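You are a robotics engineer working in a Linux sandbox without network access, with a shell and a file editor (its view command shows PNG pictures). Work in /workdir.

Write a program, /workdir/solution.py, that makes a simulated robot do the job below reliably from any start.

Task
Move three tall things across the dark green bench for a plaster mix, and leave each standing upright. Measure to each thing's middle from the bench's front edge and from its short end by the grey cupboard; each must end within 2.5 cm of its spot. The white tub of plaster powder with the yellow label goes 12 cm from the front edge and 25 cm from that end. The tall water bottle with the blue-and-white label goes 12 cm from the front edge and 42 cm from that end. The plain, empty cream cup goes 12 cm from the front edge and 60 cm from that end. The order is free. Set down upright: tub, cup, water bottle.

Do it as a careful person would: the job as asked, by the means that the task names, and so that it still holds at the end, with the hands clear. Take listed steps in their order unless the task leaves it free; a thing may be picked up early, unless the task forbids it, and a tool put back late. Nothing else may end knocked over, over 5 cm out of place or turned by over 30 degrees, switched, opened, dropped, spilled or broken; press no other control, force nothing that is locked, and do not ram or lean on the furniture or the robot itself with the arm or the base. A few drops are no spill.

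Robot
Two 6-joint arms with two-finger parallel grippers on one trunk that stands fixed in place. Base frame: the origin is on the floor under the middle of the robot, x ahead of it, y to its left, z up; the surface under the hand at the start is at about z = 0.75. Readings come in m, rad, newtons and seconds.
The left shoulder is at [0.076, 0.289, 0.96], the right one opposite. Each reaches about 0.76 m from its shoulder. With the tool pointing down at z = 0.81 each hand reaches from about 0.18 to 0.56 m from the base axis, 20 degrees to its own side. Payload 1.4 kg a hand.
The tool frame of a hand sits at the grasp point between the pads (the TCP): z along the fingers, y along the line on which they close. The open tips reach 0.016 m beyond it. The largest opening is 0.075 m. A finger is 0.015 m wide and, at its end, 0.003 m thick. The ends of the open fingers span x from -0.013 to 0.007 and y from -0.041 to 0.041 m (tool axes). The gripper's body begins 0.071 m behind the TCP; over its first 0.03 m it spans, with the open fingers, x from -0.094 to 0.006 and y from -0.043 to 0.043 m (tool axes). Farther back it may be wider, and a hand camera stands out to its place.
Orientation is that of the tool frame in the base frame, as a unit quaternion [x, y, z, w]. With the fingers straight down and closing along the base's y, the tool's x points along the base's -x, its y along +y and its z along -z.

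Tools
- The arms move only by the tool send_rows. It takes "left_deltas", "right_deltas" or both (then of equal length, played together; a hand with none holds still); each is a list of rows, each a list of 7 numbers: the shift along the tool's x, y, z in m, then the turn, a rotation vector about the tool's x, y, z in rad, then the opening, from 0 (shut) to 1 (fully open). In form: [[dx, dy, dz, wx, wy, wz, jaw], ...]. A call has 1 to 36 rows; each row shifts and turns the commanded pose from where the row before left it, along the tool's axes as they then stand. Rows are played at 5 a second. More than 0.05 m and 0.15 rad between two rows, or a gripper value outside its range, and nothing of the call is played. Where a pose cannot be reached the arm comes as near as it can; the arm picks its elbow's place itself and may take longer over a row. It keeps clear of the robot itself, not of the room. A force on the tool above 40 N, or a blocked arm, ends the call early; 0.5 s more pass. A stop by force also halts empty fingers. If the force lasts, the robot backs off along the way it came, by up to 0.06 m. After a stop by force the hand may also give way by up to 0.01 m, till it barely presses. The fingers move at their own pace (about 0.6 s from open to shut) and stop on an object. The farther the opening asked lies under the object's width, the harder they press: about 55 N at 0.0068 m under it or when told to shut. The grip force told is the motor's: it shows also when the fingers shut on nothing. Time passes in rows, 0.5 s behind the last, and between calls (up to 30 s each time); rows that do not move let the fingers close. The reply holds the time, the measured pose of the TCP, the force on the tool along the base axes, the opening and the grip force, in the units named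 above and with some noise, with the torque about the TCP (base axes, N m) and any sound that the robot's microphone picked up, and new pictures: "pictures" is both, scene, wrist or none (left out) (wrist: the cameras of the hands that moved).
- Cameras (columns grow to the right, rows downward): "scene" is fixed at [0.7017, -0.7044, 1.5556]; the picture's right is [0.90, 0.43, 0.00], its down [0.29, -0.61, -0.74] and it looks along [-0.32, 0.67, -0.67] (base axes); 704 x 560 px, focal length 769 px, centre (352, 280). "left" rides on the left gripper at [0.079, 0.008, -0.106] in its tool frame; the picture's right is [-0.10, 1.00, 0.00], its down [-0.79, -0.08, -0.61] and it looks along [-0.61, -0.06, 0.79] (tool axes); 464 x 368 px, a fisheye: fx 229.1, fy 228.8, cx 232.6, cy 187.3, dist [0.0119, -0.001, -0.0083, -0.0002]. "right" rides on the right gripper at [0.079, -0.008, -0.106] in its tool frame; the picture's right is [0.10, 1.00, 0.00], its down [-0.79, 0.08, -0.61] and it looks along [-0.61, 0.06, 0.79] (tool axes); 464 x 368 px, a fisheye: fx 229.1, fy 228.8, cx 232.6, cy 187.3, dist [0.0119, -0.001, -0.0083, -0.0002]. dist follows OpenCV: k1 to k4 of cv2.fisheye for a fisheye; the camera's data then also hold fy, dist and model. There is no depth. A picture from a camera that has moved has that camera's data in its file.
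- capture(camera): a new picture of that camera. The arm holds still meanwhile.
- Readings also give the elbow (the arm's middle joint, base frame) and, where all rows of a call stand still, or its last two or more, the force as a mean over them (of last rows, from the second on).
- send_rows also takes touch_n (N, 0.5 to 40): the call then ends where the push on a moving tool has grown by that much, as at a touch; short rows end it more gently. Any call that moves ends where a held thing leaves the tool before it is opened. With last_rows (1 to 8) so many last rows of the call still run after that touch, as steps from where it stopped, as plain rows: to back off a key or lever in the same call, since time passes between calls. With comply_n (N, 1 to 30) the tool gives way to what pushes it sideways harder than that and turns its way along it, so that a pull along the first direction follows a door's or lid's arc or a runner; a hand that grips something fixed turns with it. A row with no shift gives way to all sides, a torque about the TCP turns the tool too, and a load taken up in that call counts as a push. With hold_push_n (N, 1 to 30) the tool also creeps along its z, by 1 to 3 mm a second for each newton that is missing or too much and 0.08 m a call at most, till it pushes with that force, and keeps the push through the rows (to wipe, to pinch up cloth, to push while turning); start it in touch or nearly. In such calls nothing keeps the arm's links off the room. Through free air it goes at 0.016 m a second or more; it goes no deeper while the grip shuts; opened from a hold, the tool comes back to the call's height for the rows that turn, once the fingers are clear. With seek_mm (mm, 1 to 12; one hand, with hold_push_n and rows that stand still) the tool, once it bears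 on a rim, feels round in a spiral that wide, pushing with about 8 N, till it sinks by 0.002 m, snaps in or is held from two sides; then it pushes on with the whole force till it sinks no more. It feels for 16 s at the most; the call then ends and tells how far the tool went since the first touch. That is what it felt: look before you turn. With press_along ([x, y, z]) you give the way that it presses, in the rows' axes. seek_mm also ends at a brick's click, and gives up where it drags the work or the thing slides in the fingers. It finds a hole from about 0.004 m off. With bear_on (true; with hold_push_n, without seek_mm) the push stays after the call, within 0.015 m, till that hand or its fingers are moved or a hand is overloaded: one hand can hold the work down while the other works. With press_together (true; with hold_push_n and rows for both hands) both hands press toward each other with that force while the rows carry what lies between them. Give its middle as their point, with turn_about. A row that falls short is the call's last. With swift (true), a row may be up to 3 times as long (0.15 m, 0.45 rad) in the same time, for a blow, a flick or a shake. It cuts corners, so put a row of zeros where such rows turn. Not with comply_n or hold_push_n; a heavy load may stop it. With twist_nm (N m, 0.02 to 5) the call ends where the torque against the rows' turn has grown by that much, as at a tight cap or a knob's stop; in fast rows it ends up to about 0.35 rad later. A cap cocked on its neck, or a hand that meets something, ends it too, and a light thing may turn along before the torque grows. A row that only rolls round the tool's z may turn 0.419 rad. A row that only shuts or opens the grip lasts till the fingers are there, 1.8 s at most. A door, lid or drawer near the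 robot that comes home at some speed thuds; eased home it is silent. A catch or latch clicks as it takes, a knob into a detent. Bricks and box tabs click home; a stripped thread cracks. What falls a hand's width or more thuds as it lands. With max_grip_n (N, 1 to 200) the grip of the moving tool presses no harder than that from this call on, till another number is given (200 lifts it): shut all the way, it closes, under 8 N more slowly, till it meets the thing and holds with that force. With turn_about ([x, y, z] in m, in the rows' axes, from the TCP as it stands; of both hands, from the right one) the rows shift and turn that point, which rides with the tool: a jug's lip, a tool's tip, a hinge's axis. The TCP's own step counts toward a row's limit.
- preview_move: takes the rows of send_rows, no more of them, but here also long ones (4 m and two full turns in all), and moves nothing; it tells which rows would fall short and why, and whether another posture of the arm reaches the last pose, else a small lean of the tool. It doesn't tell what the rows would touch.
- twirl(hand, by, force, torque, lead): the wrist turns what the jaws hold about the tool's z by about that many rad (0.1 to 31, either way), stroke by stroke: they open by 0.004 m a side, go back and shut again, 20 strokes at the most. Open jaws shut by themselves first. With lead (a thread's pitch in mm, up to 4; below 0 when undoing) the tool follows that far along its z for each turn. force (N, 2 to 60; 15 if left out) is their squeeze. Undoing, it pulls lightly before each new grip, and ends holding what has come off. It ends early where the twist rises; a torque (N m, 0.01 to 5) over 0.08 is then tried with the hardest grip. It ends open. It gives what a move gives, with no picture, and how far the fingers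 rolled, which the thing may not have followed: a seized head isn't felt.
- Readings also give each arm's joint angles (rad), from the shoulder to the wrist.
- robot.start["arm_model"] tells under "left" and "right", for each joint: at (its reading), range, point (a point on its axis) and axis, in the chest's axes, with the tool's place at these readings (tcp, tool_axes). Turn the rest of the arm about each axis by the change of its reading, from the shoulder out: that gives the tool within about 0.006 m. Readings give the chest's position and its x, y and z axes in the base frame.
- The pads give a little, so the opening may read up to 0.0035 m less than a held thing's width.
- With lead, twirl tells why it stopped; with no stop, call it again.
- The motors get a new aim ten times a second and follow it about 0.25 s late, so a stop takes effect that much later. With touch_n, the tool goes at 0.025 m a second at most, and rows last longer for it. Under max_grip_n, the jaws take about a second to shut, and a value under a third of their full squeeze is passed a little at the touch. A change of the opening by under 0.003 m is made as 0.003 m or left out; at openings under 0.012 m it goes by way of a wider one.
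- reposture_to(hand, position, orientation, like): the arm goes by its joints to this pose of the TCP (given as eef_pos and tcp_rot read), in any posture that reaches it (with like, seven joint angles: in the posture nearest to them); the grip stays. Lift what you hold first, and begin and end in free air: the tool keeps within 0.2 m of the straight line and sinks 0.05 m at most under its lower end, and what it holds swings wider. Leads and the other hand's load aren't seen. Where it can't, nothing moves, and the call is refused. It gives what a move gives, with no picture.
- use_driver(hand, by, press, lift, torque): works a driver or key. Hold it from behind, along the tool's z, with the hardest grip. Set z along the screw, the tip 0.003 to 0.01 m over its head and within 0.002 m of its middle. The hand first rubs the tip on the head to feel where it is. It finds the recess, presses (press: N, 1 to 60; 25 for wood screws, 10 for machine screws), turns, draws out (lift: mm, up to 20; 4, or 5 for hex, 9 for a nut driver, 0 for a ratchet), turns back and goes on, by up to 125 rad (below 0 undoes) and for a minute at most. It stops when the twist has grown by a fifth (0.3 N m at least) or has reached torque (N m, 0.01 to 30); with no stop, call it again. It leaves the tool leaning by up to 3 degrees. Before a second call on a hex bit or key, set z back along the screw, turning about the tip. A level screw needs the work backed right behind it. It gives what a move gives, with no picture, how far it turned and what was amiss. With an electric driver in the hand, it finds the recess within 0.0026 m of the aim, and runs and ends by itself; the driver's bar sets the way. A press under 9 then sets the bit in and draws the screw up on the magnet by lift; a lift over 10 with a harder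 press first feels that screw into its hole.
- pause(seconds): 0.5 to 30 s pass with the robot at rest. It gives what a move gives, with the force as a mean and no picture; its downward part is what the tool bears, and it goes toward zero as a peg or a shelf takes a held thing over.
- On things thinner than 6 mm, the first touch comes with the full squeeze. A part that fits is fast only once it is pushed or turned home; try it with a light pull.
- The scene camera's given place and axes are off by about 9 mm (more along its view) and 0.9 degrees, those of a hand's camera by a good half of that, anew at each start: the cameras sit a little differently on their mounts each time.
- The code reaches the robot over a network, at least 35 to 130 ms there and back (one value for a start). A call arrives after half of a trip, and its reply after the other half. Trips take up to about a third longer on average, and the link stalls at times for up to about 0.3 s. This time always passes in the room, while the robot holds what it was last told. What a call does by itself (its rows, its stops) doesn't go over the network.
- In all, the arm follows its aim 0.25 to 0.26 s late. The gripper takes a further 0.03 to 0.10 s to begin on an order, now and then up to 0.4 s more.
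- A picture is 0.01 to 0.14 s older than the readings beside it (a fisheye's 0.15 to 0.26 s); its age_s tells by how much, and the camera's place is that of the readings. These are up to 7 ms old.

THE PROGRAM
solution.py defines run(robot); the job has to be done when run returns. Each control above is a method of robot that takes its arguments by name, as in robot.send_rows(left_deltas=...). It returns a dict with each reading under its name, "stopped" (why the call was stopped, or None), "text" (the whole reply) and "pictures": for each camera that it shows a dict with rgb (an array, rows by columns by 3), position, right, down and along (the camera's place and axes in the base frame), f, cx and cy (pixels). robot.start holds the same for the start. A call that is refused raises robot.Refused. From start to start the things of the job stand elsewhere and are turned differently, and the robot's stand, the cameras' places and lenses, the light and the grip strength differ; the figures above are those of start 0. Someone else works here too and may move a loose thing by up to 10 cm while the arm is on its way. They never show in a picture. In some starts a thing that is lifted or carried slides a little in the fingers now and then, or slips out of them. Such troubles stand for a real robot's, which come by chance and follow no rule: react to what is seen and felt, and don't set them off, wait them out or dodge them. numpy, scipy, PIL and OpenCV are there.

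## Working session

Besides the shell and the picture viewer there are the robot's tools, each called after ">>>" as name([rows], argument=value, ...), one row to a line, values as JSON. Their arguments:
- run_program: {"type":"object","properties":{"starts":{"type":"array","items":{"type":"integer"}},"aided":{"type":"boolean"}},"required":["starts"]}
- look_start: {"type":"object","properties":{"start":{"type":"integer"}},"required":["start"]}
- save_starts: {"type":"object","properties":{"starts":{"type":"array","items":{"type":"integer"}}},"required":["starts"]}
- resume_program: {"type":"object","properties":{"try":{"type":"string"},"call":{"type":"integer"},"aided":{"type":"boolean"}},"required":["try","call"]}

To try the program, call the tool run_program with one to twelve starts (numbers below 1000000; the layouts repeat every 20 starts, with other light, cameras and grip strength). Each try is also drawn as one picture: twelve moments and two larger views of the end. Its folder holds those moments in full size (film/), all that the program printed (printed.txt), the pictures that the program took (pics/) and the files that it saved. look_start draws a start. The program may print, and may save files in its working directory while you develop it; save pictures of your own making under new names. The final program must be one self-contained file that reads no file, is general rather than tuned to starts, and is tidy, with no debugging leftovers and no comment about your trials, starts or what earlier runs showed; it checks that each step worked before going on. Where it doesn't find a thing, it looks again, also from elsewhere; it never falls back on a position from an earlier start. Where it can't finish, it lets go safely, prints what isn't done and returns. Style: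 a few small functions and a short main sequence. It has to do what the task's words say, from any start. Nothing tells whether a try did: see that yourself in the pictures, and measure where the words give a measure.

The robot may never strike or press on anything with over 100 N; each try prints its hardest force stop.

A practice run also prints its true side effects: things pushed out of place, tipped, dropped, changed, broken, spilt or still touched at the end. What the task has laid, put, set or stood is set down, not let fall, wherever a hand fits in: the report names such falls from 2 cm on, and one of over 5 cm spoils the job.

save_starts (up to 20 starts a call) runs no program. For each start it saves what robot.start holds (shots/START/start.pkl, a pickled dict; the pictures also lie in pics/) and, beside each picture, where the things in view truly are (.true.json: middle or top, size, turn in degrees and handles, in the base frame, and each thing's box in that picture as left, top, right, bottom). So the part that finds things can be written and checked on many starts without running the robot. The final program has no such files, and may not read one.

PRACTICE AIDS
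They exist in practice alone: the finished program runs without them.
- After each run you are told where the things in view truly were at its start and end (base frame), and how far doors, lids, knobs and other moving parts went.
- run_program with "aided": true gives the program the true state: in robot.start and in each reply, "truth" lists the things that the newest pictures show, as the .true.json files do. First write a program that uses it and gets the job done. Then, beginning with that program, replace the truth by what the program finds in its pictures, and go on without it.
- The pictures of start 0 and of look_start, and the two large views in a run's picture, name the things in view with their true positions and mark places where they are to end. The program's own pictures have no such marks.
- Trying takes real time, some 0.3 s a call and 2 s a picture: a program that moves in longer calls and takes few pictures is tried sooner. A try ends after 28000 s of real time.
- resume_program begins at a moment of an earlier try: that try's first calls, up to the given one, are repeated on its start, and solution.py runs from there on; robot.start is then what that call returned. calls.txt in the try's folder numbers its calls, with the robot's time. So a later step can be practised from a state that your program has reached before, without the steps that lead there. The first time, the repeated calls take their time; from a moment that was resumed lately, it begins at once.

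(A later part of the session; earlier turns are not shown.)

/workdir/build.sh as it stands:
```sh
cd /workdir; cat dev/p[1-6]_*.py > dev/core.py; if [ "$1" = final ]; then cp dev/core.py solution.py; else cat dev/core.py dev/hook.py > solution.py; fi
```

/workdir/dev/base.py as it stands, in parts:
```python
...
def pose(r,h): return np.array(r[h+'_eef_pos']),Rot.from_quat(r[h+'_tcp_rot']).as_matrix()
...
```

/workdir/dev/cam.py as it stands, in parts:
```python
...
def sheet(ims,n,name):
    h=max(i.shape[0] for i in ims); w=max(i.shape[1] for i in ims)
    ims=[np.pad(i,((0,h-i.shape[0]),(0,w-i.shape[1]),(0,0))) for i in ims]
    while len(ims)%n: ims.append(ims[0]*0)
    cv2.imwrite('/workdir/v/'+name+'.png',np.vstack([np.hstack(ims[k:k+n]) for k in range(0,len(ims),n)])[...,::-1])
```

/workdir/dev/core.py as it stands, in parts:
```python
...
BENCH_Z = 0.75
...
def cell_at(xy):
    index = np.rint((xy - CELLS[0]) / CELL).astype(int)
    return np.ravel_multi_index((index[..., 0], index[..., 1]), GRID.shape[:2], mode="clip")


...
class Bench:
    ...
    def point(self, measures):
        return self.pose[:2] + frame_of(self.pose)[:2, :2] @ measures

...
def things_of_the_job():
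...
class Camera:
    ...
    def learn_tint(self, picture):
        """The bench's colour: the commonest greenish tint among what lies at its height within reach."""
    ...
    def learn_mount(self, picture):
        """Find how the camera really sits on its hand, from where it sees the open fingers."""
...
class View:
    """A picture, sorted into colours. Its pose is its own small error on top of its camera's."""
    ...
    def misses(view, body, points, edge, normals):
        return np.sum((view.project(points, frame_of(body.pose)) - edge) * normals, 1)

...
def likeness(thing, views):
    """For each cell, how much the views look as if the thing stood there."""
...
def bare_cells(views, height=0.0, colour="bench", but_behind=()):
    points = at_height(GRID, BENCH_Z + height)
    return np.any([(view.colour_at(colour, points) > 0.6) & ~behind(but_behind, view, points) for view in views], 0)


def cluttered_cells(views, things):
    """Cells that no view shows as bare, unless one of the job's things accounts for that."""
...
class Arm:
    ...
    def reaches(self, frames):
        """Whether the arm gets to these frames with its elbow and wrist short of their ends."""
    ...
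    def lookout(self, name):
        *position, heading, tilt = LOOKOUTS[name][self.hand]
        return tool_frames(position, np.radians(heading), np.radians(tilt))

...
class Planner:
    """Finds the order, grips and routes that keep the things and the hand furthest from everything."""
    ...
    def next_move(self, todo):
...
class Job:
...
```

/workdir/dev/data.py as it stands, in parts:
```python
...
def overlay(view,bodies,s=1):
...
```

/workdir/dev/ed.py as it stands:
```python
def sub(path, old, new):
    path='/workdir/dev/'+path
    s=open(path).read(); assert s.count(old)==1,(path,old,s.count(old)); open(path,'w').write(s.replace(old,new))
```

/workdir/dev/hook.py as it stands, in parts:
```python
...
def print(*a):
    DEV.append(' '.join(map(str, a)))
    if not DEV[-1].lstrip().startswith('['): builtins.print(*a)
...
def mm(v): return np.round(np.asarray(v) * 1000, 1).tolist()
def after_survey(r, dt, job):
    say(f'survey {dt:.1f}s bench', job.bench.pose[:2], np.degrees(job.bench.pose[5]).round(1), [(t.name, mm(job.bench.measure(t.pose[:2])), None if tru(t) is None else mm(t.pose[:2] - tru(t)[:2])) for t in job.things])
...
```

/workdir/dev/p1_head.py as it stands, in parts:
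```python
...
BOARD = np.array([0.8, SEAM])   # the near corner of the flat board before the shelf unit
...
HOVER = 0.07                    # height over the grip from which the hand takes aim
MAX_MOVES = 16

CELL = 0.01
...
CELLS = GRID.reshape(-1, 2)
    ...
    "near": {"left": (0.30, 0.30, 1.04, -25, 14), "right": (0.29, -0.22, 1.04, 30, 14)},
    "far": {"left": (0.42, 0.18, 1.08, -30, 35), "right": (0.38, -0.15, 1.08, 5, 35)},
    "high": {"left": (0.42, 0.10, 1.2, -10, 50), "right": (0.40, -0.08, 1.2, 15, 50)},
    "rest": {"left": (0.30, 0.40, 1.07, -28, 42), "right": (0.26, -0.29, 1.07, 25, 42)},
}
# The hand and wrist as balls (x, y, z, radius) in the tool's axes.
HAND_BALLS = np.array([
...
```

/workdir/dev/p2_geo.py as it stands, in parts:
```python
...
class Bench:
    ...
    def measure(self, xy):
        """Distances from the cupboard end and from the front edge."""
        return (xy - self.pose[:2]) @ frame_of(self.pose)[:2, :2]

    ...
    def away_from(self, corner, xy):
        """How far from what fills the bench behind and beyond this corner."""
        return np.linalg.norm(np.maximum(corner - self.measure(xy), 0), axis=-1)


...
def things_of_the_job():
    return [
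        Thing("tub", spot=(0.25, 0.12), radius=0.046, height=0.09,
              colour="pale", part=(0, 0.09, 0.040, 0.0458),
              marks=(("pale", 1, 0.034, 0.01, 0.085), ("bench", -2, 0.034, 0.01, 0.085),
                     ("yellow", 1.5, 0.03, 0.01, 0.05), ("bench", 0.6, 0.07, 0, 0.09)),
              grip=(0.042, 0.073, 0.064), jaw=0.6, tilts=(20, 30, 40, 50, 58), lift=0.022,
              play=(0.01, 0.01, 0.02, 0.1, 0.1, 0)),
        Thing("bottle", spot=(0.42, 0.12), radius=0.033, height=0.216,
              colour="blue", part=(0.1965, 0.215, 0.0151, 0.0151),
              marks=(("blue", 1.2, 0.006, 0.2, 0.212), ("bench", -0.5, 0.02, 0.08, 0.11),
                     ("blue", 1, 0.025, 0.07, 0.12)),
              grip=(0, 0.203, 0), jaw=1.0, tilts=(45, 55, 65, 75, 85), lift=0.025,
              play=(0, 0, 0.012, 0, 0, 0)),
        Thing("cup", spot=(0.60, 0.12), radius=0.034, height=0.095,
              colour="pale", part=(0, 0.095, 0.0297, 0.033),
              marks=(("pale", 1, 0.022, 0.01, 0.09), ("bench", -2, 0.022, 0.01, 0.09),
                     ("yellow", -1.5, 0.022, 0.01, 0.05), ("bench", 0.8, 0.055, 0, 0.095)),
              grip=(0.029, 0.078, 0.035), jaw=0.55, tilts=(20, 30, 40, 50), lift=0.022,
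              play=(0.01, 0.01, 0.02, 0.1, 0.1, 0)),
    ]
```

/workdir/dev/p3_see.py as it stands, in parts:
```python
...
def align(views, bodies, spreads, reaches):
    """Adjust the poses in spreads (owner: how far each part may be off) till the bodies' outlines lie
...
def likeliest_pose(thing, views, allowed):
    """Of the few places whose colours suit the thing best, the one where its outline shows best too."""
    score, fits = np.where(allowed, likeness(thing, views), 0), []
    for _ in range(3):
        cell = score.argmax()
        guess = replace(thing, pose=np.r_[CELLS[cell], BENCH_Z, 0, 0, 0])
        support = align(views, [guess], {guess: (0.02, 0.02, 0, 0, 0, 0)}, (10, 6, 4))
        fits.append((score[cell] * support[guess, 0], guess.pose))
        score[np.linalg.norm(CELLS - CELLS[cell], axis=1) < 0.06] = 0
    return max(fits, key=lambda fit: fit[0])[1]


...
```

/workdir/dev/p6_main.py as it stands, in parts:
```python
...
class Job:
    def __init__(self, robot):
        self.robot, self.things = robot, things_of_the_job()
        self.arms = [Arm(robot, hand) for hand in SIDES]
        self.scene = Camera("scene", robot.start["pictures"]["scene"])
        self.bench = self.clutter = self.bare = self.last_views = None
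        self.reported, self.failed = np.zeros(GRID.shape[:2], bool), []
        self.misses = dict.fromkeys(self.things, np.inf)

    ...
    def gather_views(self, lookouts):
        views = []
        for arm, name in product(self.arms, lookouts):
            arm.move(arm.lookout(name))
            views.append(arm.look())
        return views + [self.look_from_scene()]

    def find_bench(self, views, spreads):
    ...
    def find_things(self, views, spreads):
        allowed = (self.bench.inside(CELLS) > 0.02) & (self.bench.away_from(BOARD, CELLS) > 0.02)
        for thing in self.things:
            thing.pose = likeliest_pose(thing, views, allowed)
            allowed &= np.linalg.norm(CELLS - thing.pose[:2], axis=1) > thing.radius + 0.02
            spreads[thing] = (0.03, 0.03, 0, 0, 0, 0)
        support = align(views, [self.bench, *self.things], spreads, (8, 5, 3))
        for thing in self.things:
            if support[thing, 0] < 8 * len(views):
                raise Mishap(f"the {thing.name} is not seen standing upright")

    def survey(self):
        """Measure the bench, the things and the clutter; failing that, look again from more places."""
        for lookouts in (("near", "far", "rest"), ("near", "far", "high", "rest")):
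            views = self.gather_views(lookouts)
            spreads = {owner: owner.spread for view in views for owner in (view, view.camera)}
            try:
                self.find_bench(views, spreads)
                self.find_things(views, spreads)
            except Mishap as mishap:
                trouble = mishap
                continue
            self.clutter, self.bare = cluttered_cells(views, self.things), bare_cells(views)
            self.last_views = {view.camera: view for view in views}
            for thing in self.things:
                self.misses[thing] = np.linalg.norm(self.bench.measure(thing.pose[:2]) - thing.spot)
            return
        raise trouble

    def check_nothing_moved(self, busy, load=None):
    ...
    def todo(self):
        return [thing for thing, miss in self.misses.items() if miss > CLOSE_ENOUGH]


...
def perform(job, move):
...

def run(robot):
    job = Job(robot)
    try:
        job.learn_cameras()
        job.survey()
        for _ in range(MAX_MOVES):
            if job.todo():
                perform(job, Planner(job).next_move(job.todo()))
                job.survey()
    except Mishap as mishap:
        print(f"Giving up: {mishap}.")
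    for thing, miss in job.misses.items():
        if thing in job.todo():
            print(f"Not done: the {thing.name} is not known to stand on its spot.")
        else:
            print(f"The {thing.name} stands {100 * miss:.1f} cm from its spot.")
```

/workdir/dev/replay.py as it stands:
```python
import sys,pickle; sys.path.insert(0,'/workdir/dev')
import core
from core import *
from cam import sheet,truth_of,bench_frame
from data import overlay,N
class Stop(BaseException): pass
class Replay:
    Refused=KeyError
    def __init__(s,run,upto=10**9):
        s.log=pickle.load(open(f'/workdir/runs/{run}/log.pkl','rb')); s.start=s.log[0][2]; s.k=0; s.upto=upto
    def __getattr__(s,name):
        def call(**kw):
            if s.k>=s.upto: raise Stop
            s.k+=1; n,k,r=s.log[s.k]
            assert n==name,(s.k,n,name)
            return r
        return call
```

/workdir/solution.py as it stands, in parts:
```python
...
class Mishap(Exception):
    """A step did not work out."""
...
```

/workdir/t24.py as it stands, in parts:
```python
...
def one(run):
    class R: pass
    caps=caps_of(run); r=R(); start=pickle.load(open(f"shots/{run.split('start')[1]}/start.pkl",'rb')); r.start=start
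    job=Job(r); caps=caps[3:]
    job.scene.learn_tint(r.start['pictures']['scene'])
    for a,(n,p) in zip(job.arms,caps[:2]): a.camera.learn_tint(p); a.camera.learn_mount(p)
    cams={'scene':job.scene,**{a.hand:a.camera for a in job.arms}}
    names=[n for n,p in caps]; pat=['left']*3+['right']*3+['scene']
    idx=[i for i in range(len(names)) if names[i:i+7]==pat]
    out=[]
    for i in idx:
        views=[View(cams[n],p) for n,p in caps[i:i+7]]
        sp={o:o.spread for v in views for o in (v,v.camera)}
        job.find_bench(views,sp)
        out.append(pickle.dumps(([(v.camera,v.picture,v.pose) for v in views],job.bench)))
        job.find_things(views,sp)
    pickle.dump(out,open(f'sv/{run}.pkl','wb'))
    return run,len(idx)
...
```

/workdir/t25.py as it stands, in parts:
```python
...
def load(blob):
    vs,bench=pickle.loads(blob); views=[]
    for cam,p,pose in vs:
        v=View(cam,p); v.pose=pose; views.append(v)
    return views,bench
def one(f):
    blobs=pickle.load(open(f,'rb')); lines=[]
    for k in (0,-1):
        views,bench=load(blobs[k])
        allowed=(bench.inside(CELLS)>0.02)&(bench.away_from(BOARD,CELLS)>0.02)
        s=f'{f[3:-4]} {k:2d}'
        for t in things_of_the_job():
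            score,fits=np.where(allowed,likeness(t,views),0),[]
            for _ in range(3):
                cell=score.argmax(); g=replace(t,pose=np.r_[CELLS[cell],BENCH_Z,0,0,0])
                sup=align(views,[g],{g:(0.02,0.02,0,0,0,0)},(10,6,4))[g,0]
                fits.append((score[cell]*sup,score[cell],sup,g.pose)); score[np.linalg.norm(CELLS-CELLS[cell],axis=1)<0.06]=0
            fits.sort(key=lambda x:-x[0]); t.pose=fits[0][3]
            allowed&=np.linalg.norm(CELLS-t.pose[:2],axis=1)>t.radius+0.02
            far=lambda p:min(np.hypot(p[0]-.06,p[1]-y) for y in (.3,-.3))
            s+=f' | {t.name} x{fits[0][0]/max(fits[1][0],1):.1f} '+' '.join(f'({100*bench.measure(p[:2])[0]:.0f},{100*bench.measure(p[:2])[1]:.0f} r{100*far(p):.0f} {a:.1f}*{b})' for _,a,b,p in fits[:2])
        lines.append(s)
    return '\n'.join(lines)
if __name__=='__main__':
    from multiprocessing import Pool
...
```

```bash
cd /workdir && PYTHONPATH=dev python3 - <<'E'
from ed import sub
sub('p1_head.py','''MAX_MOVES = 16
''','''REACH = 0.79                    # nothing farther than this from an arm's base can be gripped
MAX_MOVES = 16
''')
sub('p1_head.py','''# The hand and wrist as balls''','''QUICK_LOOK, THOROUGH_LOOK = ("near", "far", "rest"), ("near", "far", "high", "rest")
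# The hand and wrist as balls''')
sub('p2_geo.py','''                     ("yellow", -1.5, 0.022, 0.01, 0.05), ("bench", 0.8, 0.055, 0, 0.095)),
''','''                     ("yellow", -1.5, 0.022, 0.01, 0.05), ("bench", 0.8, 0.055, 0, 0.095),
                     ("blue", -1, 0.005, 0.14, 0.165)),
''')
sub('p6_main.py','''        self.bench = self.clutter = self.bare = self.last_views = None
''','''        self.bench = self.clutter = self.bare = self.last_views = self.last_look = None
''')
sub('p6_main.py','''(self.bench.away_from(BOARD, CELLS) > 0.02)
        for thing in self.things:
            thing.pose''','''(self.bench.away_from(BOARD, CELLS) > 0.02)
        allowed &= np.any([np.linalg.norm(CELLS - arm.base, axis=1) < REACH for arm in self.arms], 0)
        for thing in self.things:
            thing.pose''')
sub('p6_main.py','''    def survey(self):
        """Measure the bench, the things and the clutter; failing that, look again from more places."""
        for lookouts in (("near", "far", "rest"), ("near", "far", "high", "rest")):
            views = self.gather_views(lookouts)
            spreads = {owner: owner.spread for view in views for owner in (view, view.camera)}
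            try:
                self.find_bench(views, spreads)
                self.find_things(views, spreads)
            except Mishap as mishap:
                trouble = mishap
                continue
            self.clutter, self.bare = cluttered_cells(views, self.things), bare_cells(views)
            self.last_views = {view.camera: view for view in views}
            for thing in self.things:
                self.misses[thing] = np.linalg.norm(self.bench.measure(thing.pose[:2]) - thing.spot)
            return
        raise trouble
''','''    def survey(self, lookouts=QUICK_LOOK):
        """Measure the bench, the things and the clutter."""
        views, self.last_look = self.gather_views(lookouts), lookouts
        spreads = {owner: owner.spread for view in views for owner in (view, view.camera)}
        try:
            self.find_bench(views, spreads)
            self.find_things(views, spreads)
        except Mishap as mishap:
            self.look_again(mishap)
            return
        self.clutter, self.bare = cluttered_cells(views, self.things), bare_cells(views)
        self.last_views = {view.camera: view for view in views}
        for thing in self.things:
            self.misses[thing] = np.linalg.norm(self.bench.measure(thing.pose[:2]) - thing.spot)

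    def look_again(self, mishap):
        """Survey from more places before taking the mishap for final."""
        if self.last_look == THOROUGH_LOOK:
            raise mishap
        print(f"Looking again: {mishap}.")
        self.survey(THOROUGH_LOOK)
''')
sub('p6_main.py','''def run(robot):''','''def advance(job):
    """Make the best next move, and measure how things stand after it."""
    try:
        move = Planner(job).next_move(job.todo())
    except Mishap as mishap:
        job.look_again(mishap)
    else:
        perform(job, move)
        job.survey()


def run(robot):''')
sub('p6_main.py','''                perform(job, Planner(job).next_move(job.todo()))
                job.survey()
    except''','''                advance(job)
    except''')
E
sh build.sh
sed -i 's/^        s=f.{f\[3:-4\]}/        allowed\&=np.any([np.hypot(CELLS[:,0]-.06,CELLS[:,1]-y)<REACH for y in (.3,-.3)],0)\n&/' t25.py; sed -i "s/if __name__/if __name__/; s/fits.sort(key=lambda x:-x\[0\]); /fits.sort(key=lambda x:-x[0]); fits=fits[:1]+[x for x in fits if np.linalg.norm(x[3][:2]-fits[0][3][:2])>0.03]+[(0,0,0,np.zeros(6))]; /" t25.py; timeout 400 python3 t25.py | awk -F'|' '{print $1 "|" substr($2,1,11) "|" substr($3,1,14) "|" $4}'
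```

```text
011_start12  0 | tub x4804.| bottle x5.0 (| cup x8.5 (37,20 r52 9.0*287) (34,67 r83 3.5*88)
011_start12 -1 | tub x5.5 (| bottle x60.0 | cup x8.3 (60,12 r37 8.7*254) (17,37 r76 5.9*45)
011_start14  0 | tub x31.3 | bottle x14.0 | cup x12.0 (52,23 r47 9.6*259) (18,38 r77 6.1*34)
011_start14 -1 | tub x9.6 (| bottle x80.0 | cup x10.0 (60,12 r37 8.7*240) (18,38 r77 6.1*34)
012_start13  0 | tub x5.8 (| bottle x15.7 | cup x7.4 (47,19 r41 7.1*225) (16,39 r57 3.8*57)
012_start13 -1 | tub x11.6 | bottle x9.3 (| cup x4.9 (60,12 r30 5.5*196) (16,39 r57 3.6*61)
012_start15  0 | tub x5.8 (| bottle x6.8 (| cup x5.3 (36,24 r49 6.4*189) (12,33 r51 4.0*57)
012_start15 -1 | tub x8.0 (| bottle x7.0 (| cup x7.3 (60,12 r31 7.9*224) (12,33 r51 4.0*61)
012_start16  0 | tub x11.7 | bottle x11.0 | cup x11.1 (38,15 r42 9.4*270) (13,34 r52 6.0*38)
012_start16 -1 | tub x8.4 (| bottle x11.5 | cup x5.7 (60,12 r29 7.2*222) (13,33 r51 5.3*52)
014_start17  0 | tub x7.3 (| bottle x20.0 | cup x12.4 (41,25 r51 7.8*235) (16,29 r46 3.9*38)
014_start17 -1 | tub x6.0 (| bottle x11.2 | cup x11.6 (60,12 r31 6.6*162) (17,33 r50 3.5*26)
014_start7  0 | tub x8.3 (| bottle x5.1 (| cup x6.7 (41,28 r51 8.0*225) (16,41 r59 4.2*64)
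014_start7 -1 | tub x7.2 (| bottle x10.5 | cup x4.8 (60,12 r29 6.6*191) (16,41 r59 4.6*58)
015_start18  0 | tub x5.7 (| bottle x3.9 (| cup x27.3 (52,16 r36 7.6*234) (19,32 r50 2.5*26)
015_start18 -1 | tub x6.3 (| bottle x8.2 (| cup x19.3 (59,12 r30 6.2*200) (19,32 r50 2.4*27)
016_start20  0 | tub x11.5 | bottle x15.2 | cup x5.3 (40,8 r35 8.5*227) (16,28 r45 6.1*60)
016_start20 -1 | tub x7.7 (| bottle x12.5 | cup x6.8 (60,12 r33 8.4*225) (16,28 r45 5.9*47)
016_start21  0 | tub x9.6 (| bottle x9.1 (| cup x12.1 (38,14 r42 9.1*264) (16,33 r50 5.8*34)
016_start21 -1 | tub x6.3 (| bottle x8.3 (| cup x7.1 (60,12 r30 7.3*192) (18,35 r52 4.9*40)
016_start22  0 | tub x9.5 (| bottle x10.3 | cup x8.6 (42,23 r53 7.7*218) (18,39 r61 3.2*61)
016_start22 -1 | tub x12.1 | bottle x5.5 (| cup x7.2 (60,12 r37 7.6*181) (18,39 r61 3.2*61)
016_start23  0 | tub x7.1 (| bottle x8.6 (| cup x5.4 (45,24 r50 8.0*127) (18,39 r55 3.7*51)
016_start23 -1 | tub x19.3 | bottle x8.0 (| cup x7.6 (60,12 r33 7.7*158) (16,39 r55 3.1*51)
016_start24  0 | tub x8.3 (| bottle x5.9 (| cup x16.6 (46,8 r35 7.1*233) (16,25 r42 2.6*38)
016_start24 -1 | tub x5.1 (| bottle x10.9 | cup x10.2 (60,12 r31 5.6*192) (7,25 r42 2.6*40)
016_start25  0 | tub x6.3 (| bottle x33.4 | cup x32.5 (47,13 r34 7.9*234) (17,31 r50 3.8*15)
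016_start25 -1 | tub x6.5 (| bottle x6.8 (| cup x15.0 (60,12 r29 7.0*229) (14,28 r46 3.5*31)
016_start26  0 | tub x7.5 (| bottle x18.2 | cup x11.3 (38,18 r45 8.7*255) (12,33 r50 4.1*48)
016_start26 -1 | tub x6.5 (| bottle x11.0 | cup x7.4 (60,12 r31 7.2*217) (13,33 r50 3.8*55)
016_start27  0 | tub x5.5 (| bottle x8.0 (| cup x8.6 (41,28 r51 6.1*229) (24,52 r72 2.4*69)
016_start27 -1 | tub x6.4 (| bottle x9.8 (| cup x6.7 (59,12 r29 5.8*196) (24,52 r72 2.4*71)
016_start28  0 | tub x6.5 (| bottle x7.9 (| cup x12.4 (48,11 r29 7.0*182) (77,29 r43 2.6*40)
016_start28 -1 | tub x4.4 (| bottle x9.1 (| cup x12.5 (59,12 r25 6.2*176) (28,12 r33 2.0*43)
016_start29  0 | tub x10.5 | bottle x12.9 | cup x6.2 (36,9 r41 8.2*176) (17,29 r51 4.8*48)
016_start29 -1 | tub x10.3 | bottle x12.8 | cup x6.4 (59,12 r36 7.7*175) (17,29 r51 5.0*42)
016_start30  0 | tub x9.2 (| bottle x9.1 (| cup x12.3 (47,23 r46 8.8*261) (17,40 r58 4.0*47)
016_start30 -1 | tub x11.6 | bottle x5.0 (| cup x8.7 (60,12 r31 7.5*221) (16,41 r58 3.8*51)
016_start31  0 | tub x5.7 (| bottle x8.1 (| cup x6.3 (42,22 r52 8.5*194) (13,33 r56 4.5*58)
016_start31 -1 | tub x8.5 (| bottle x5.6 (| cup x5.8 (60,12 r35 8.6*189) (13,33 r55 4.2*66)
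```

```bash
cd /workdir && sed -i 's/^def after_survey(r, dt, job):/def after_survey(r, dt, job, *a):/' dev/hook.py && sh build.sh && cat >> solution.py <<'E'

_nm = Planner.next_move
_count = [0]
def _next(self, todo):
    _count[0] += 1
    if _count[0] in (1, 4): raise Mishap("test: no way")
    return _nm(self, todo)
Planner.next_move = _next
E
```

```text
(no output)
```

>>> run_program(starts=[32,48], aided=true)

```text
start 32: the program ran to its end; ended at 373 s after 270 calls; force stops 0; side effects: none; picture: runs/019_start32/film.png
truly, at the start (base frame, m): plaster tub middle [0.506, -0.321, 0.795], turned -140.0 degrees; workbench top [0.393, -0.308, 0.75], turned -135.0 degrees; instrument cup middle [0.532, 0.073, 0.798], turned -34.0 degrees; water bottle middle [0.674, -0.129, 0.856], turned -100.0 degrees; black phone middle [0.412, -0.454, 0.829], turned -91.0 degrees; lid middle [0.674, -0.129, 0.96], turned -100.0 degrees; yellow note middle [0.29, -0.547, 1.027], turned -135.0 degrees; white plastic dish middle [0.312, -0.544, 1.067], turned -135.0 degrees; plaster mixing spatula middle [0.645, -0.33, 0.755], turned -135.0 degrees; grey phone stand middle [0.33, -0.53, 0.766], turned -141.0 degrees
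truly, at the end (base frame, m): plaster tub middle [0.57, 0.21, 0.795], turned -74.0 degrees; workbench top [0.393, -0.308, 0.75], turned -135.0 degrees; instrument cup middle [0.318, -0.032, 0.798], turned -62.0 degrees; water bottle middle [0.454, 0.086, 0.856], turned -70.0 degrees; white plastic dish middle [0.312, -0.544, 1.067], turned -135.0 degrees; yellow note middle [0.29, -0.547, 1.027], turned -135.0 degrees; black phone middle [0.412, -0.454, 0.829], turned -91.0 degrees; blue job tray middle [0.431, -0.587, 1.074], turned -133.0 degrees; beige note middle [0.209, -0.629, 1.012], turned -135.0 degrees; lid middle [0.454, 0.086, 0.96], turned -70.0 degrees; grey phone stand middle [0.33, -0.53, 0.766], turned -141.0 degrees; yellow study cast middle [0.288, -0.684, 1.074], turned -145.0 degrees; cream note middle [0.147, -0.681, 1.012], turned -135.0 degrees; pair of casts in bite middle [0.432, -0.552, 0.78], turned -59.0 degrees; bagged cast middle [0.301, -0.619, 0.796], turned 15.0 degrees; bagged cast middle [0.512, -0.57, 0.845], turned -133.0 degrees
truly, parts that move: kitchen scale tare button slides from 0 (shut) to 2 (open) mm: -0 at the start, -0 to -0 on the way, -0 at the end; top bench drawer unit drawer slides from 0 (shut) to 495 (open) mm: 0 at the start, 0 to 0 on the way, 0 at the end; articulator upper arm turns from 0 (shut) to 115 (open) degrees: -0 at the start, -0 to -0 on the way, -0 at the end; second bench drawer unit drawer slides from 0 (shut) to 495 (open) mm: 0 at the start, 0 to 0 on the way, 0 at the end
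Looking again: test: no way.
Looking again: test: no way.
The tub stands 0.7 cm from its spot.
The bottle stands 1.2 cm from its spot.
The cup stands 0.6 cm from its spot.

start 48: the program ran to its end; ended at 373 s after 267 calls; force stops 0; side effects: none; picture: runs/019_start48/film.png
truly, at the start (base frame, m): plaster tub middle [0.44, -0.365, 0.795], turned -34.0 degrees; workbench top [0.545, -0.39, 0.75], turned -90.0 degrees; instrument cup middle [0.293, -0.128, 0.798], turned 144.0 degrees; water bottle middle [0.478, -0.137, 0.856], turned -78.0 degrees; lid middle [0.478, -0.137, 0.96], turned -78.0 degrees; green mixing bowl middle [0.474, 0.06, 0.788], turned -90.0 degrees; kitchen scale tare button middle [0.438, 0.175, 0.769], slid to -0.0 (shut 0.0, open 0.002); articulator upper arm middle [0.595, 0.11, 0.804], turned to -0.0 degrees (shut 0.0, open 115.0); kitchen scale middle [0.524, 0.23, 0.759], turned -90.0 degrees; brass hinge articulator middle [0.609, 0.11, 0.785], turned -90.0 degrees; water beaker middle [0.634, 0.03, 0.798], turned -90.0 degrees
truly, at the end (base frame, m): plaster tub middle [0.305, 0.109, 0.795], turned 34.0 degrees; workbench top [0.545, -0.39, 0.75], turned -90.0 degrees; instrument cup middle [0.295, -0.247, 0.798], turned 119.0 degrees; water bottle middle [0.295, -0.07, 0.856], turned -72.0 degrees; lid middle [0.295, -0.07, 0.96], turned -72.0 degrees; kitchen scale tare button middle [0.438, 0.175, 0.769], slid to -0.0 (shut 0.0, open 0.002); kitchen scale middle [0.524, 0.23, 0.759], turned -90.0 degrees
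truly, parts that move: kitchen scale tare button slides from 0 (shut) to 2 (open) mm: -0 at the start, -0 to -0 on the way, -0 at the end; articulator upper arm turns from 0 (shut) to 115 (open) degrees: -0 at the start, -0 to -0 on the way, -0 at the end; top bench drawer unit drawer slides from 0 (shut) to 495 (open) mm: 0 at the start, 0 to 0 on the way, 0 at the end
Looking again: test: no way.
Starting over: something on the bench seems to have been moved.
Starting over: the tub has slid in the fingers.
Looking again: test: no way.
The tub stands 1.0 cm from its spot.
The bottle stands 0.5 cm from its spot.
The cup stands 0.4 cm from its spot.
```

```bash
cd /workdir && grep -hE "survey|plan|Start|Giv|Look|!!" runs/019_start32/dev.txt runs/019_start48/dev.txt | cut -c1-230; sh build.sh final; python3 -c "import solution"; awk 'length>120' solution.py
```

```text
[17] survey 7.9s bench [0.6565 0.4724] -135.0 [('tub', [667.5, 457.5], [2.4, -2.2]), ('bottle', [411.7, 441.6], [4.1, -2.0]), ('cup', [368.7, 196.0], [2.6, 0.0])]
Looking again: test: no way.
[34] survey 12.4s bench [0.6568 0.4731] -134.9 [('tub', [668.0, 457.6], [2.9, -2.0]), ('bottle', [413.2, 441.0], [3.1, -1.9]), ('cup', [369.4, 196.0], [2.6, 0.1])]
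[34] plan 11.6s cup left tilt 20.0 swing 0.0 side 1 cost 0.34 [0.5346 0.0731] [ 0.3179 -0.0364] 11
[89] survey 6.0s bench [0.6603 0.4748] -135.1 [('tub', [670.3, 457.0], [1.8, -1.0]), ('bottle', [415.9, 440.6], [2.5, -1.9]), ('cup', [598.1, 118.5], [2.1, 0.7])]
[89] plan 3.8s tub right tilt 20.0 swing 0.0 side 1 cost 0.44 [ 0.5078 -0.322 ] [0.5  0.02] 18
[142] survey 5.9s bench [0.6592 0.4733] -135.2 [('tub', [437.8, 220.0], [1.6, 0.7]), ('bottle', [414.0, 440.4], [1.7, -1.9]), ('cup', [595.9, 118.1], [1.6, 1.6])]
Looking again: test: no way.
[159] survey 8.4s bench [0.6594 0.4745] -135.1 [('tub', [439.0, 220.0], [1.5, 0.9]), ('bottle', [415.4, 440.3], [1.7, -1.6]), ('cup', [597.5, 118.2], [1.4, 1.2])]
[159] plan 2.9s tub left tilt 20.0 swing 0.0 side 1 cost 0.31 [0.5035 0.0089] [0.5669 0.2131] 11
[218] survey 6.1s bench [0.6572 0.4722] -135.1 [('tub', [245.9, 126.0], [1.9, -0.5]), ('bottle', [413.1, 440.3], [1.3, -2.2]), ('cup', [594.6, 118.0], [1.3, 1.0])]
[218] plan 0.3s bottle right tilt 55.0 swing 0.0 side 0 cost 0.58 [ 0.6753 -0.1312] [0.4444 0.0908] 13
[270] survey 5.8s bench [0.6576 0.4729] -135.0 [('tub', [245.9, 125.8], [2.5, 0.1]), ('bottle', [415.4, 131.3], [2.5, 0.4]), ('cup', [594.7, 118.2], [2.3, 1.0])]
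[17] survey 8.0s bench [0.1812 0.354 ] -90.4 [('tub', [719.9, 261.9], [-2.5, -2.9]), ('bottle', [491.5, 300.9], [0.3, -2.8]), ('cup', [483.1, 114.1], [-1.4, -2.0])]
Looking again: test: no way.
[34] survey 11.8s bench [0.1805 0.3554] -90.3 [('tub', [720.6, 261.6], [-1.7, -1.5]), ('bottle', [492.4, 300.9], [0.9, -1.6]), ('cup', [483.6, 114.2], [-0.9, -0.8])]
[34] plan 19.0s cup right tilt 20.0 swing 0.0 side -1 cost 0.29 [ 0.2921 -0.1288] [ 0.2974 -0.2452] 7
Starting over: something on the bench seems to have been moved.
[57] survey 7.4s bench [0.1817 0.354 ] -90.4 [('tub', [719.9, 261.7], [-2.2, -2.8]), ('bottle', [492.1, 301.0], [0.9, -3.3]), ('cup', [564.2, 69.7], [-2.0, -1.7])]
[57] plan 10.8s tub right tilt 20.0 swing 0.0 side 1 cost 0.79 [ 0.4378 -0.3678] [0.2997 0.1031] 24
Starting over: the tub has slid in the fingers.
[109] survey 7.1s bench [0.1809 0.3501] -90.2 [('tub', [240.7, 125.5], [0.4, -0.1]), ('bottle', [489.0, 299.6], [0.4, -3.1]), ('cup', [561.1, 69.6], [-0.9, -2.2])]
Looking again: test: no way.
[126] survey 8.3s bench [0.1819 0.3531] -90.3 [('tub', [242.2, 126.0], [1.5, 1.2]), ('bottle', [489.8, 300.6], [1.7, -1.4]), ('cup', [341.3, 668.4], [599.4, 216.9])]
[126] plan 4.6s bottle right tilt 45.0 swing 0.0 side 0 cost 0.31 [ 0.4797 -0.1384] [ 0.38 -0.07] 6
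[172] survey 5.4s bench [0.1825 0.3508] -90.4 [('tub', [241.2, 125.3], [1.2, -0.3]), ('bottle', [420.5, 203.6], [0.2, -1.1]), ('cup', [561.4, 70.0], [-0.3, -2.1])]
[172] plan 1.5s bottle left tilt 45.0 swing 0.0 side 0 cost 0.26 [ 0.3832 -0.0711] [ 0.2997 -0.07  ] 5
[220] survey 6.1s bench [0.1814 0.3501] -90.4 [('tub', [241.1, 125.6], [0.4, -0.9]), ('bottle', [420.6, 115.9], [-0.6, -1.3]), ('cup', [560.8, 70.4], [-1.1, -2.2])]
[220] plan 0.1s cup right tilt 20.0 swing 25.0 side -1 cost 0.32 [ 0.2479 -0.2112] [ 0.2972 -0.2507] 4
[267] survey 6.3s bench [0.1798 0.3511] -90.3 [('tub', [241.4, 125.8], [-0.5, 0.1]), ('bottle', [423.1, 116.6], [-0.5, -2.5]), ('cup', [602.3, 116.3], [-1.7, -4.7])]
```

```bash
cd /workdir && cat > t27.py <<'E'
import sys; sys.path.insert(0,'dev')
from replay import *
r=Replay(sys.argv[1]); job=Job(r); end=int(sys.argv[2]); n=int(sys.argv[3])
caps=[(i,kw['camera'],rep['pictures'][kw['camera']]) for i,(nm,kw,rep) in enumerate(r.log) if nm=='capture']
job.scene.learn_tint(r.start['pictures']['scene'])
for a,(i,nm,p) in zip(job.arms,caps[:2]): a.camera.learn_tint(p); a.camera.learn_mount(p)
cams={'scene':job.scene,**{a.hand:a.camera for a in job.arms}}
_a=core.align
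def al(views,bodies,sp,re):
    p0=bodies[0].pose[:2].copy(); s=_a(views,bodies,sp,re)
    if len(bodies)==1 and isinstance(bodies[0],Thing): print('   cand',bodies[0].name,p0.round(3),bodies[0].pose[:2].round(3),s[bodies[0],0], round(likeness(bodies[0],views)[cell_at(p0)],2))
    return s
core.align=al
for c in (caps[2:9],[x for x in caps if x[0]<=end][-n:]):
    views=[View(cams[nm],p) for i,nm,p in c]
    sp={o:o.spread for v in views for o in (v,v.camera)}
    job.find_bench(views,sp); job.find_things(views,sp)
    print([(t.name,t.pose[:2].round(3)) for t in job.things])
sheet([cv2.resize(overlay(v,job.things),(464,368)) for v in views],3,'a')
p=job.bench.point((0.561,0.07))
for v in views:
    t=job.things[2]; g=replace(t,pose=np.r_[p,BENCH_Z,0,0,0]); print(v.camera.name,round(float(likeness(t,[v])[cell_at(p)]),2),_a([v],[g],{g:(0.003,0.003,0,0,0,0)},(4,))[g,0])
E
python3 t27.py 019_start48 126 9
```

```text
   cand tub [ 0.44 -0.37] [ 0.437 -0.368] 230 14.56
   cand tub [0.61 0.1 ] [0.608 0.107] 48 7.61
   cand tub [ 0.45 -0.43] [ 0.447 -0.424] 40 7.61
   cand bottle [ 0.47 -0.14] [ 0.479 -0.138] 214 6.91
   cand bottle [ 0.42 -0.51] [ 0.416 -0.496] 74 2.18
   cand bottle [ 0.41 -0.45] [ 0.405 -0.454] 78 1.52
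   cand cup [ 0.29 -0.13] [ 0.292 -0.128] 171 6.97
   cand cup [ 0.5 -0.4] [ 0.484 -0.394] 39 2.67
   cand cup [0.46 0.03] [0.504 0.054] 14 2.67
[('tub', array([ 0.437, -0.368])), ('bottle', array([ 0.478, -0.14 ])), ('cup', array([ 0.292, -0.13 ]))]
   cand tub [0.3  0.11] [0.304 0.108] 209 11.81
   cand tub [0.61 0.12] [0.608 0.109] 58 8.65
   cand tub [ 0.47 -0.43] [ 0.466 -0.428] 39 5.39
   cand bottle [ 0.47 -0.14] [ 0.479 -0.136] 254 8.03
   cand bottle [ 0.42 -0.49] [ 0.414 -0.468] 73 2.14
   cand bottle [ 0.42 -0.55] [ 0.423 -0.505] 69 1.39
   cand cup [ 0.25 -0.2 ] [ 0.247 -0.208] 90 6.18
   cand cup [0.79 0.01] [0.846 0.007] 178 3.6
   cand cup [ 0.25 -0.26] [ 0.251 -0.27 ] 68 3.46
[('tub', array([0.306, 0.11 ])), ('bottle', array([ 0.48 , -0.138])), ('cup', array([0.848, 0.008]))]
left 1.25 35
left 0.73 26
left 0.0 0
left 1.19 35
right 1.62 27
right 0.0 0
right 0.0 0
right 0.69 14
scene 0.72 8
```

View /workdir/v/a.png

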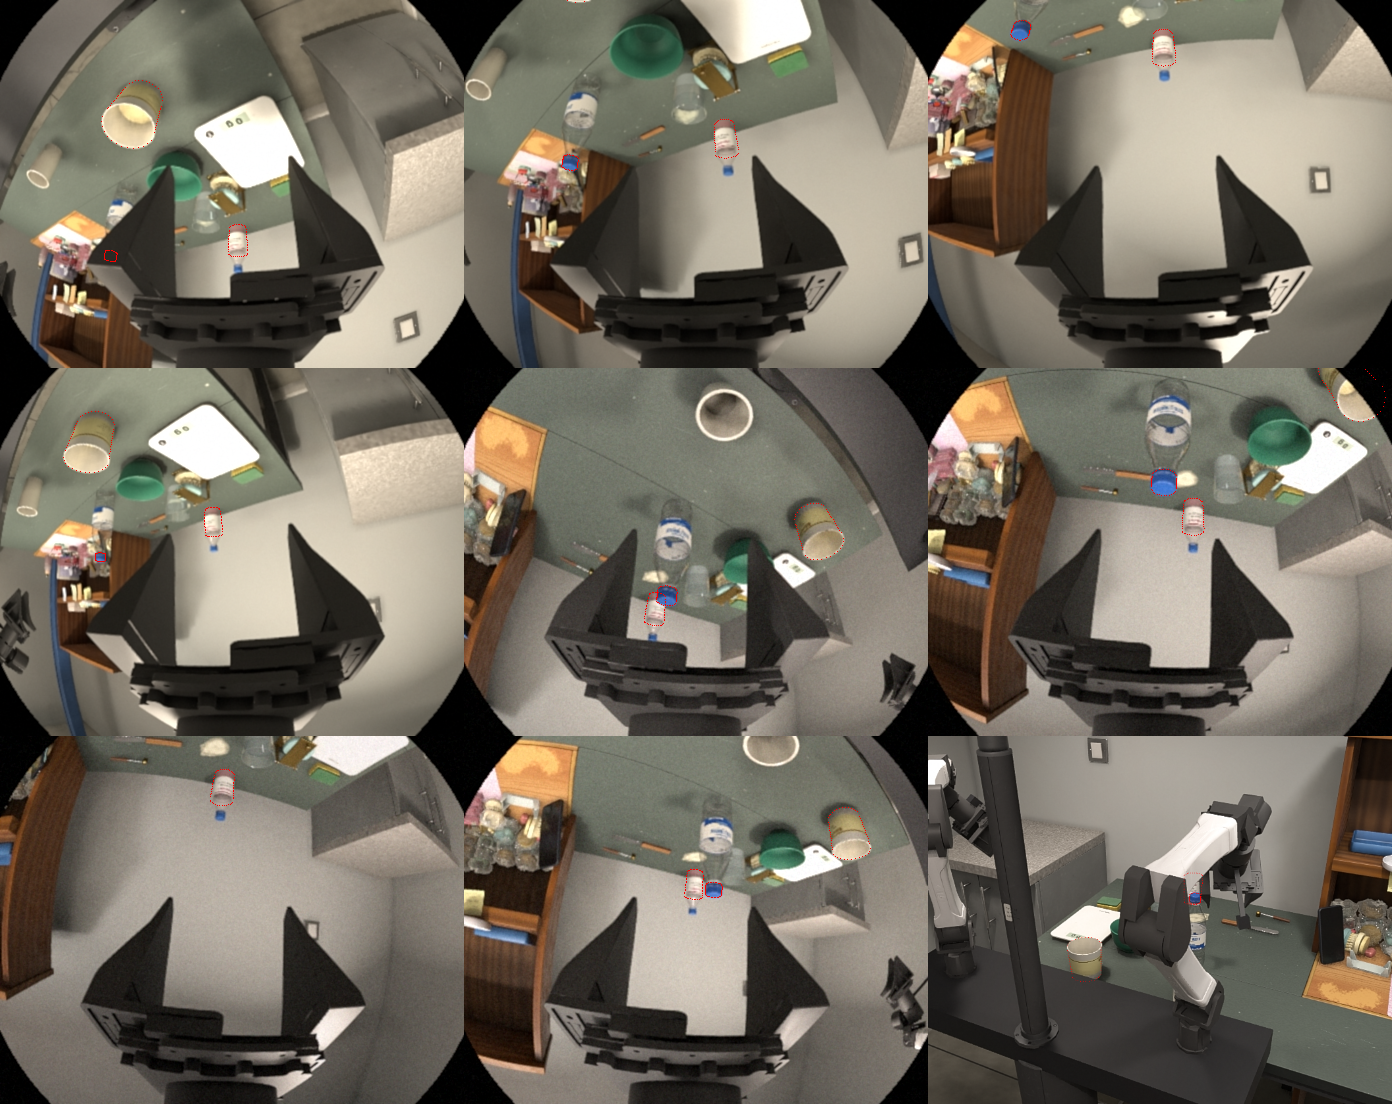

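```bash
cd /workdir && PYTHONPATH=dev python3 - <<'E'
from ed import sub
sub('p3_see.py','''    score, fits = np.where(allowed, likeness(thing, views), 0), []
    for _ in range(3):
        cell = score.argmax()
        guess = replace(thing, pose=np.r_[CELLS[cell], BENCH_Z, 0, 0, 0])
        support = align(views, [guess], {guess: (0.02, 0.02, 0, 0, 0, 0)}, (10, 6, 4))
        fits.append((score[cell] * support[guess, 0], guess.pose))
        score[np.linalg.norm(CELLS - CELLS[cell], axis=1) < 0.06] = 0
''','''    score, untried, fits = allowed * likeness(thing, views), allowed.copy(), []
    for _ in range(3):
        place = CELLS[np.argmax(score * untried)]
        untried &= np.linalg.norm(CELLS - place, axis=1) > 0.06
        guess = replace(thing, pose=np.r_[place, BENCH_Z, 0, 0, 0])
        support = align(views, [guess], {guess: (0.02, 0.02, 0, 0, 0, 0)}, (10, 6, 4))
        fits.append((score[cell_at(guess.pose[:2])] * support[guess, 0], guess.pose))
''')
sub('p1_head.py','''    "high": {"left": (0.42, 0.10, 1.2, -10, 50), "right": (0.40, -0.08, 1.2, 15, 50)},
''','')
sub('p1_head.py','''    "far": {''','''    "across": {"left": (0.30, 0.10, 1.05, -65, 14), "right": (0.30, -0.05, 1.05, 65, 14)},
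    "far": {''')
sub('p1_head.py','("near", "far", "high", "rest")','("near", "across", "far", "rest")')
sub('p6_main.py','< 8 * len(views):','< 55:')
E
sh build.sh
python3 - <<'E'
import sys; sys.path.insert(0,'/workdir/dev')
from replay import *
class R: pass
r=R(); r.start=pickle.load(open('/workdir/shots/24/start.pkl','rb')); job=Job(r)
for a in job.arms:
    for p,q in zip(THOROUGH_LOOK,THOROUGH_LOOK[1:]): print(a.hand,p,q,a.reaches(np.linspace(a.lookout(p),a.lookout(q),6)))
E
python3 t27.py 019_start48 126 9 | grep -E "cand cup|tub'"
cat > t28.py <<'E'
# all surveys: does the new finder agree with the old result / plausible places
import sys,glob,os; sys.path.insert(0,'dev')
from t25 import *
def one(f):
    out=[]
    for blob in pickle.load(open(f,'rb')):
        views,bench=load(blob)
        job=Job.__new__(Job); job.bench=bench; job.things=things_of_the_job()
        class A: pass
        job.arms=[A(),A()]
        for a,y in zip(job.arms,(.3,-.3)): a.base=np.array([.06,y])
        sp={o:o.spread for v in views for o in (v,v.camera)}; sp[bench]=(0.05,0.05,0,0,0,0.1)
        S={}
        def al(*a):
            s=_a(*a); S['s']=s; return s
        core.align=al
        job.find_things(views,sp)
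        out.append(' '.join('%d,%d/%d'%(*np.round(100*bench.measure(t.pose[:2])),S['s'][t,0]) for t in job.things))
    return f[3:-4]+' '+' | '.join(out)
_a=core.align
if __name__=='__main__':
    from multiprocessing import Pool
    for x in Pool(2).imap(one,sorted(glob.glob('sv/*.pkl'))): print(x,flush=True)
E
timeout 500 python3 t28.py
```

```text
left near across [ True  True  True  True  True  True]
left across far [ True  True  True  True  True  True]
left far rest [ True  True  True  True  True  True]
right near across [ True  True  True  True  True  True]
right across far [ True  True  True  True  True  True]
right far rest [ True  True  True  True  True  True]
   cand cup [ 0.29 -0.13] [ 0.292 -0.128] 171 6.97
   cand cup [ 0.5 -0.4] [ 0.484 -0.394] 39 2.67
   cand cup [0.46 0.03] [0.504 0.054] 14 2.67
[('tub', array([ 0.437, -0.368])), ('bottle', array([ 0.478, -0.14 ])), ('cup', array([ 0.292, -0.13 ]))]
   cand cup [ 0.25 -0.2 ] [ 0.247 -0.208] 90 6.18
   cand cup [0.79 0.01] [0.846 0.007] 178 3.6
   cand cup [ 0.25 -0.26] [ 0.251 -0.27 ] 68 3.46
[('tub', array([0.305, 0.109])), ('bottle', array([ 0.479, -0.137])), ('cup', array([ 0.249, -0.209]))]
011_start12 67,46/356 42,44/196 37,20/321 | 67,46/355 42,44/196 49,17/291 | 67,46/358 42,44/194 60,12/317 | 46,24/325 42,44/198 60,12/312 | 24,13/280 41,44/195 60,12/311 | 24,13/265 41,13/274 60,12/315
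011_start14 70,42/340 43,61/108 52,23/328 | 70,42/333 43,61/89 59,17/312 | 70,42/351 43,60/100 60,12/331 | 46,24/323 43,60/93 59,12/335 | 24,13/301 43,61/101 59,12/333 | 25,13/257 40,13/282 59,12/320 | 25,13/267 42,13/280 59,12/321
012_start13 60,42/287 43,50/312 48,20/320 | 60,42/284 43,50/312 60,12/275 | 25,12/272 43,50/324 60,12/264 | 25,12/287 41,13/325 60,12/242
012_start15 57,36/228 41,43/238 37,24/251 | 58,36/252 41,43/292 60,12/235 | 25,13/274 40,43/333 60,12/275 | 25,13/263 42,13/266 60,12/279
012_start16 52,27/329 46,49/251 38,15/312 | 52,26/338 46,49/258 45,11/316 | 52,27/342 46,50/253 60,12/287 | 25,12/287 46,49/259 60,12/267 | 25,12/294 42,13/321 60,12/247
014_start17 64,20/336 46,45/324 41,25/319 | 25,12/263 46,45/350 41,25/298 | 25,12/268 46,45/348 60,12/288 | 25,12/268 42,12/313 60,12/240
014_start7 57,34/288 47,49/210 41,29/290 | 57,34/314 47,49/228 60,12/277 | 25,13/283 47,49/236 60,12/279 | 25,13/282 42,13/320 60,12/244
015_start18 71,33/263 49,43/182 52,16/303 | 71,33/281 49,43/184 60,12/283 | 61,30/307 49,43/197 60,12/303 | 50,21/334 49,43/198 60,12/291 | 25,12/289 49,43/194 60,12/284 | 25,12/290 49,35/291 60,12/282 | 25,12/287 49,35/294 60,12/286 | 25,12/287 42,13/299 59,12/242
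016_start20 68,30/290 46,45/344 40,9/301 | 68,30/313 46,45/328 60,12/307 | 24,12/274 46,45/345 60,12/310 | 24,12/235 41,13/326 60,12/300
016_start21 53,23/327 44,38/289 38,14/313 | 53,23/338 44,38/239 60,12/289 | 26,12/282 44,38/237 60,12/286 | 26,12/266 42,12/321 60,12/255
016_start22 53,34/312 49,47/301 42,23/310 | 53,34/302 49,47/349 40,29/343 | 53,34/334 49,47/346 60,12/331 | 25,12/267 49,47/360 60,12/324 | 25,12/268 42,13/257 60,12/323
016_start23 63,34/269 48,44/316 46,24/272 | 63,34/289 48,44/278 60,12/303 | 25,12/241 48,44/312 60,12/300 | 25,12/256 42,12/318 60,12/278
016_start24 57,20/294 42,34/235 46,8/298 | 25,12/259 42,34/294 46,8/312 | 25,12/258 42,34/287 60,12/295 | 25,12/265 42,12/333 60,12/249
016_start25 61,13/243 45,42/273 48,13/270 | 24,12/260 45,42/255 48,13/309 | 24,12/261 45,42/232 60,12/285 | 24,12/260 41,13/264 60,12/262
016_start26 50,29/308 42,49/340 38,18/318 | 50,29/329 42,49/292 60,12/301 | 25,12/270 42,49/295 60,12/291 | 25,12/280 42,12/330 60,12/269
016_start27 57,34/251 48,49/252 41,29/293 | 57,34/237 47,49/257 41,29/278 | 57,34/273 47,49/260 60,12/289 | 57,34/266 47,49/261 60,12/279 | 25,12/270 47,49/251 60,12/277 | 25,12/288 41,13/318 60,12/244
016_start28 72,26/282 49,30/318 48,11/257 | 72,26/292 49,30/324 60,12/235 | 72,26/288 49,30/332 60,12/245 | 25,13/256 49,30/321 59,12/231 | 25,13/247 42,12/318 60,12/207
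016_start29 60,26/297 45,41/313 37,10/301 | 60,26/290 45,41/339 60,12/327 | 26,13/261 45,41/339 60,12/300 | 26,13/271 42,13/246 60,12/297
016_start30 66,44/282 48,44/303 47,23/353 | 66,44/273 48,44/280 60,12/300 | 25,13/267 48,44/303 60,12/298 | 25,13/247 42,13/271 60,12/283
016_start31 62,43/245 41,44/315 42,22/321 | 62,43/266 41,44/317 60,12/309 | 26,12/299 41,44/330 60,12/313 | 26,12/278 42,13/277 60,12/302
```

```bash
cd /workdir && sh build.sh && cat >> solution.py <<'E'

_nm = Planner.next_move
_count = [0]
def _next(self, todo):
    _count[0] += 1
    if _count[0] in (1, 4): raise Mishap("test: no way")
    return _nm(self, todo)
Planner.next_move = _next
E
```

```text
(no output)
```

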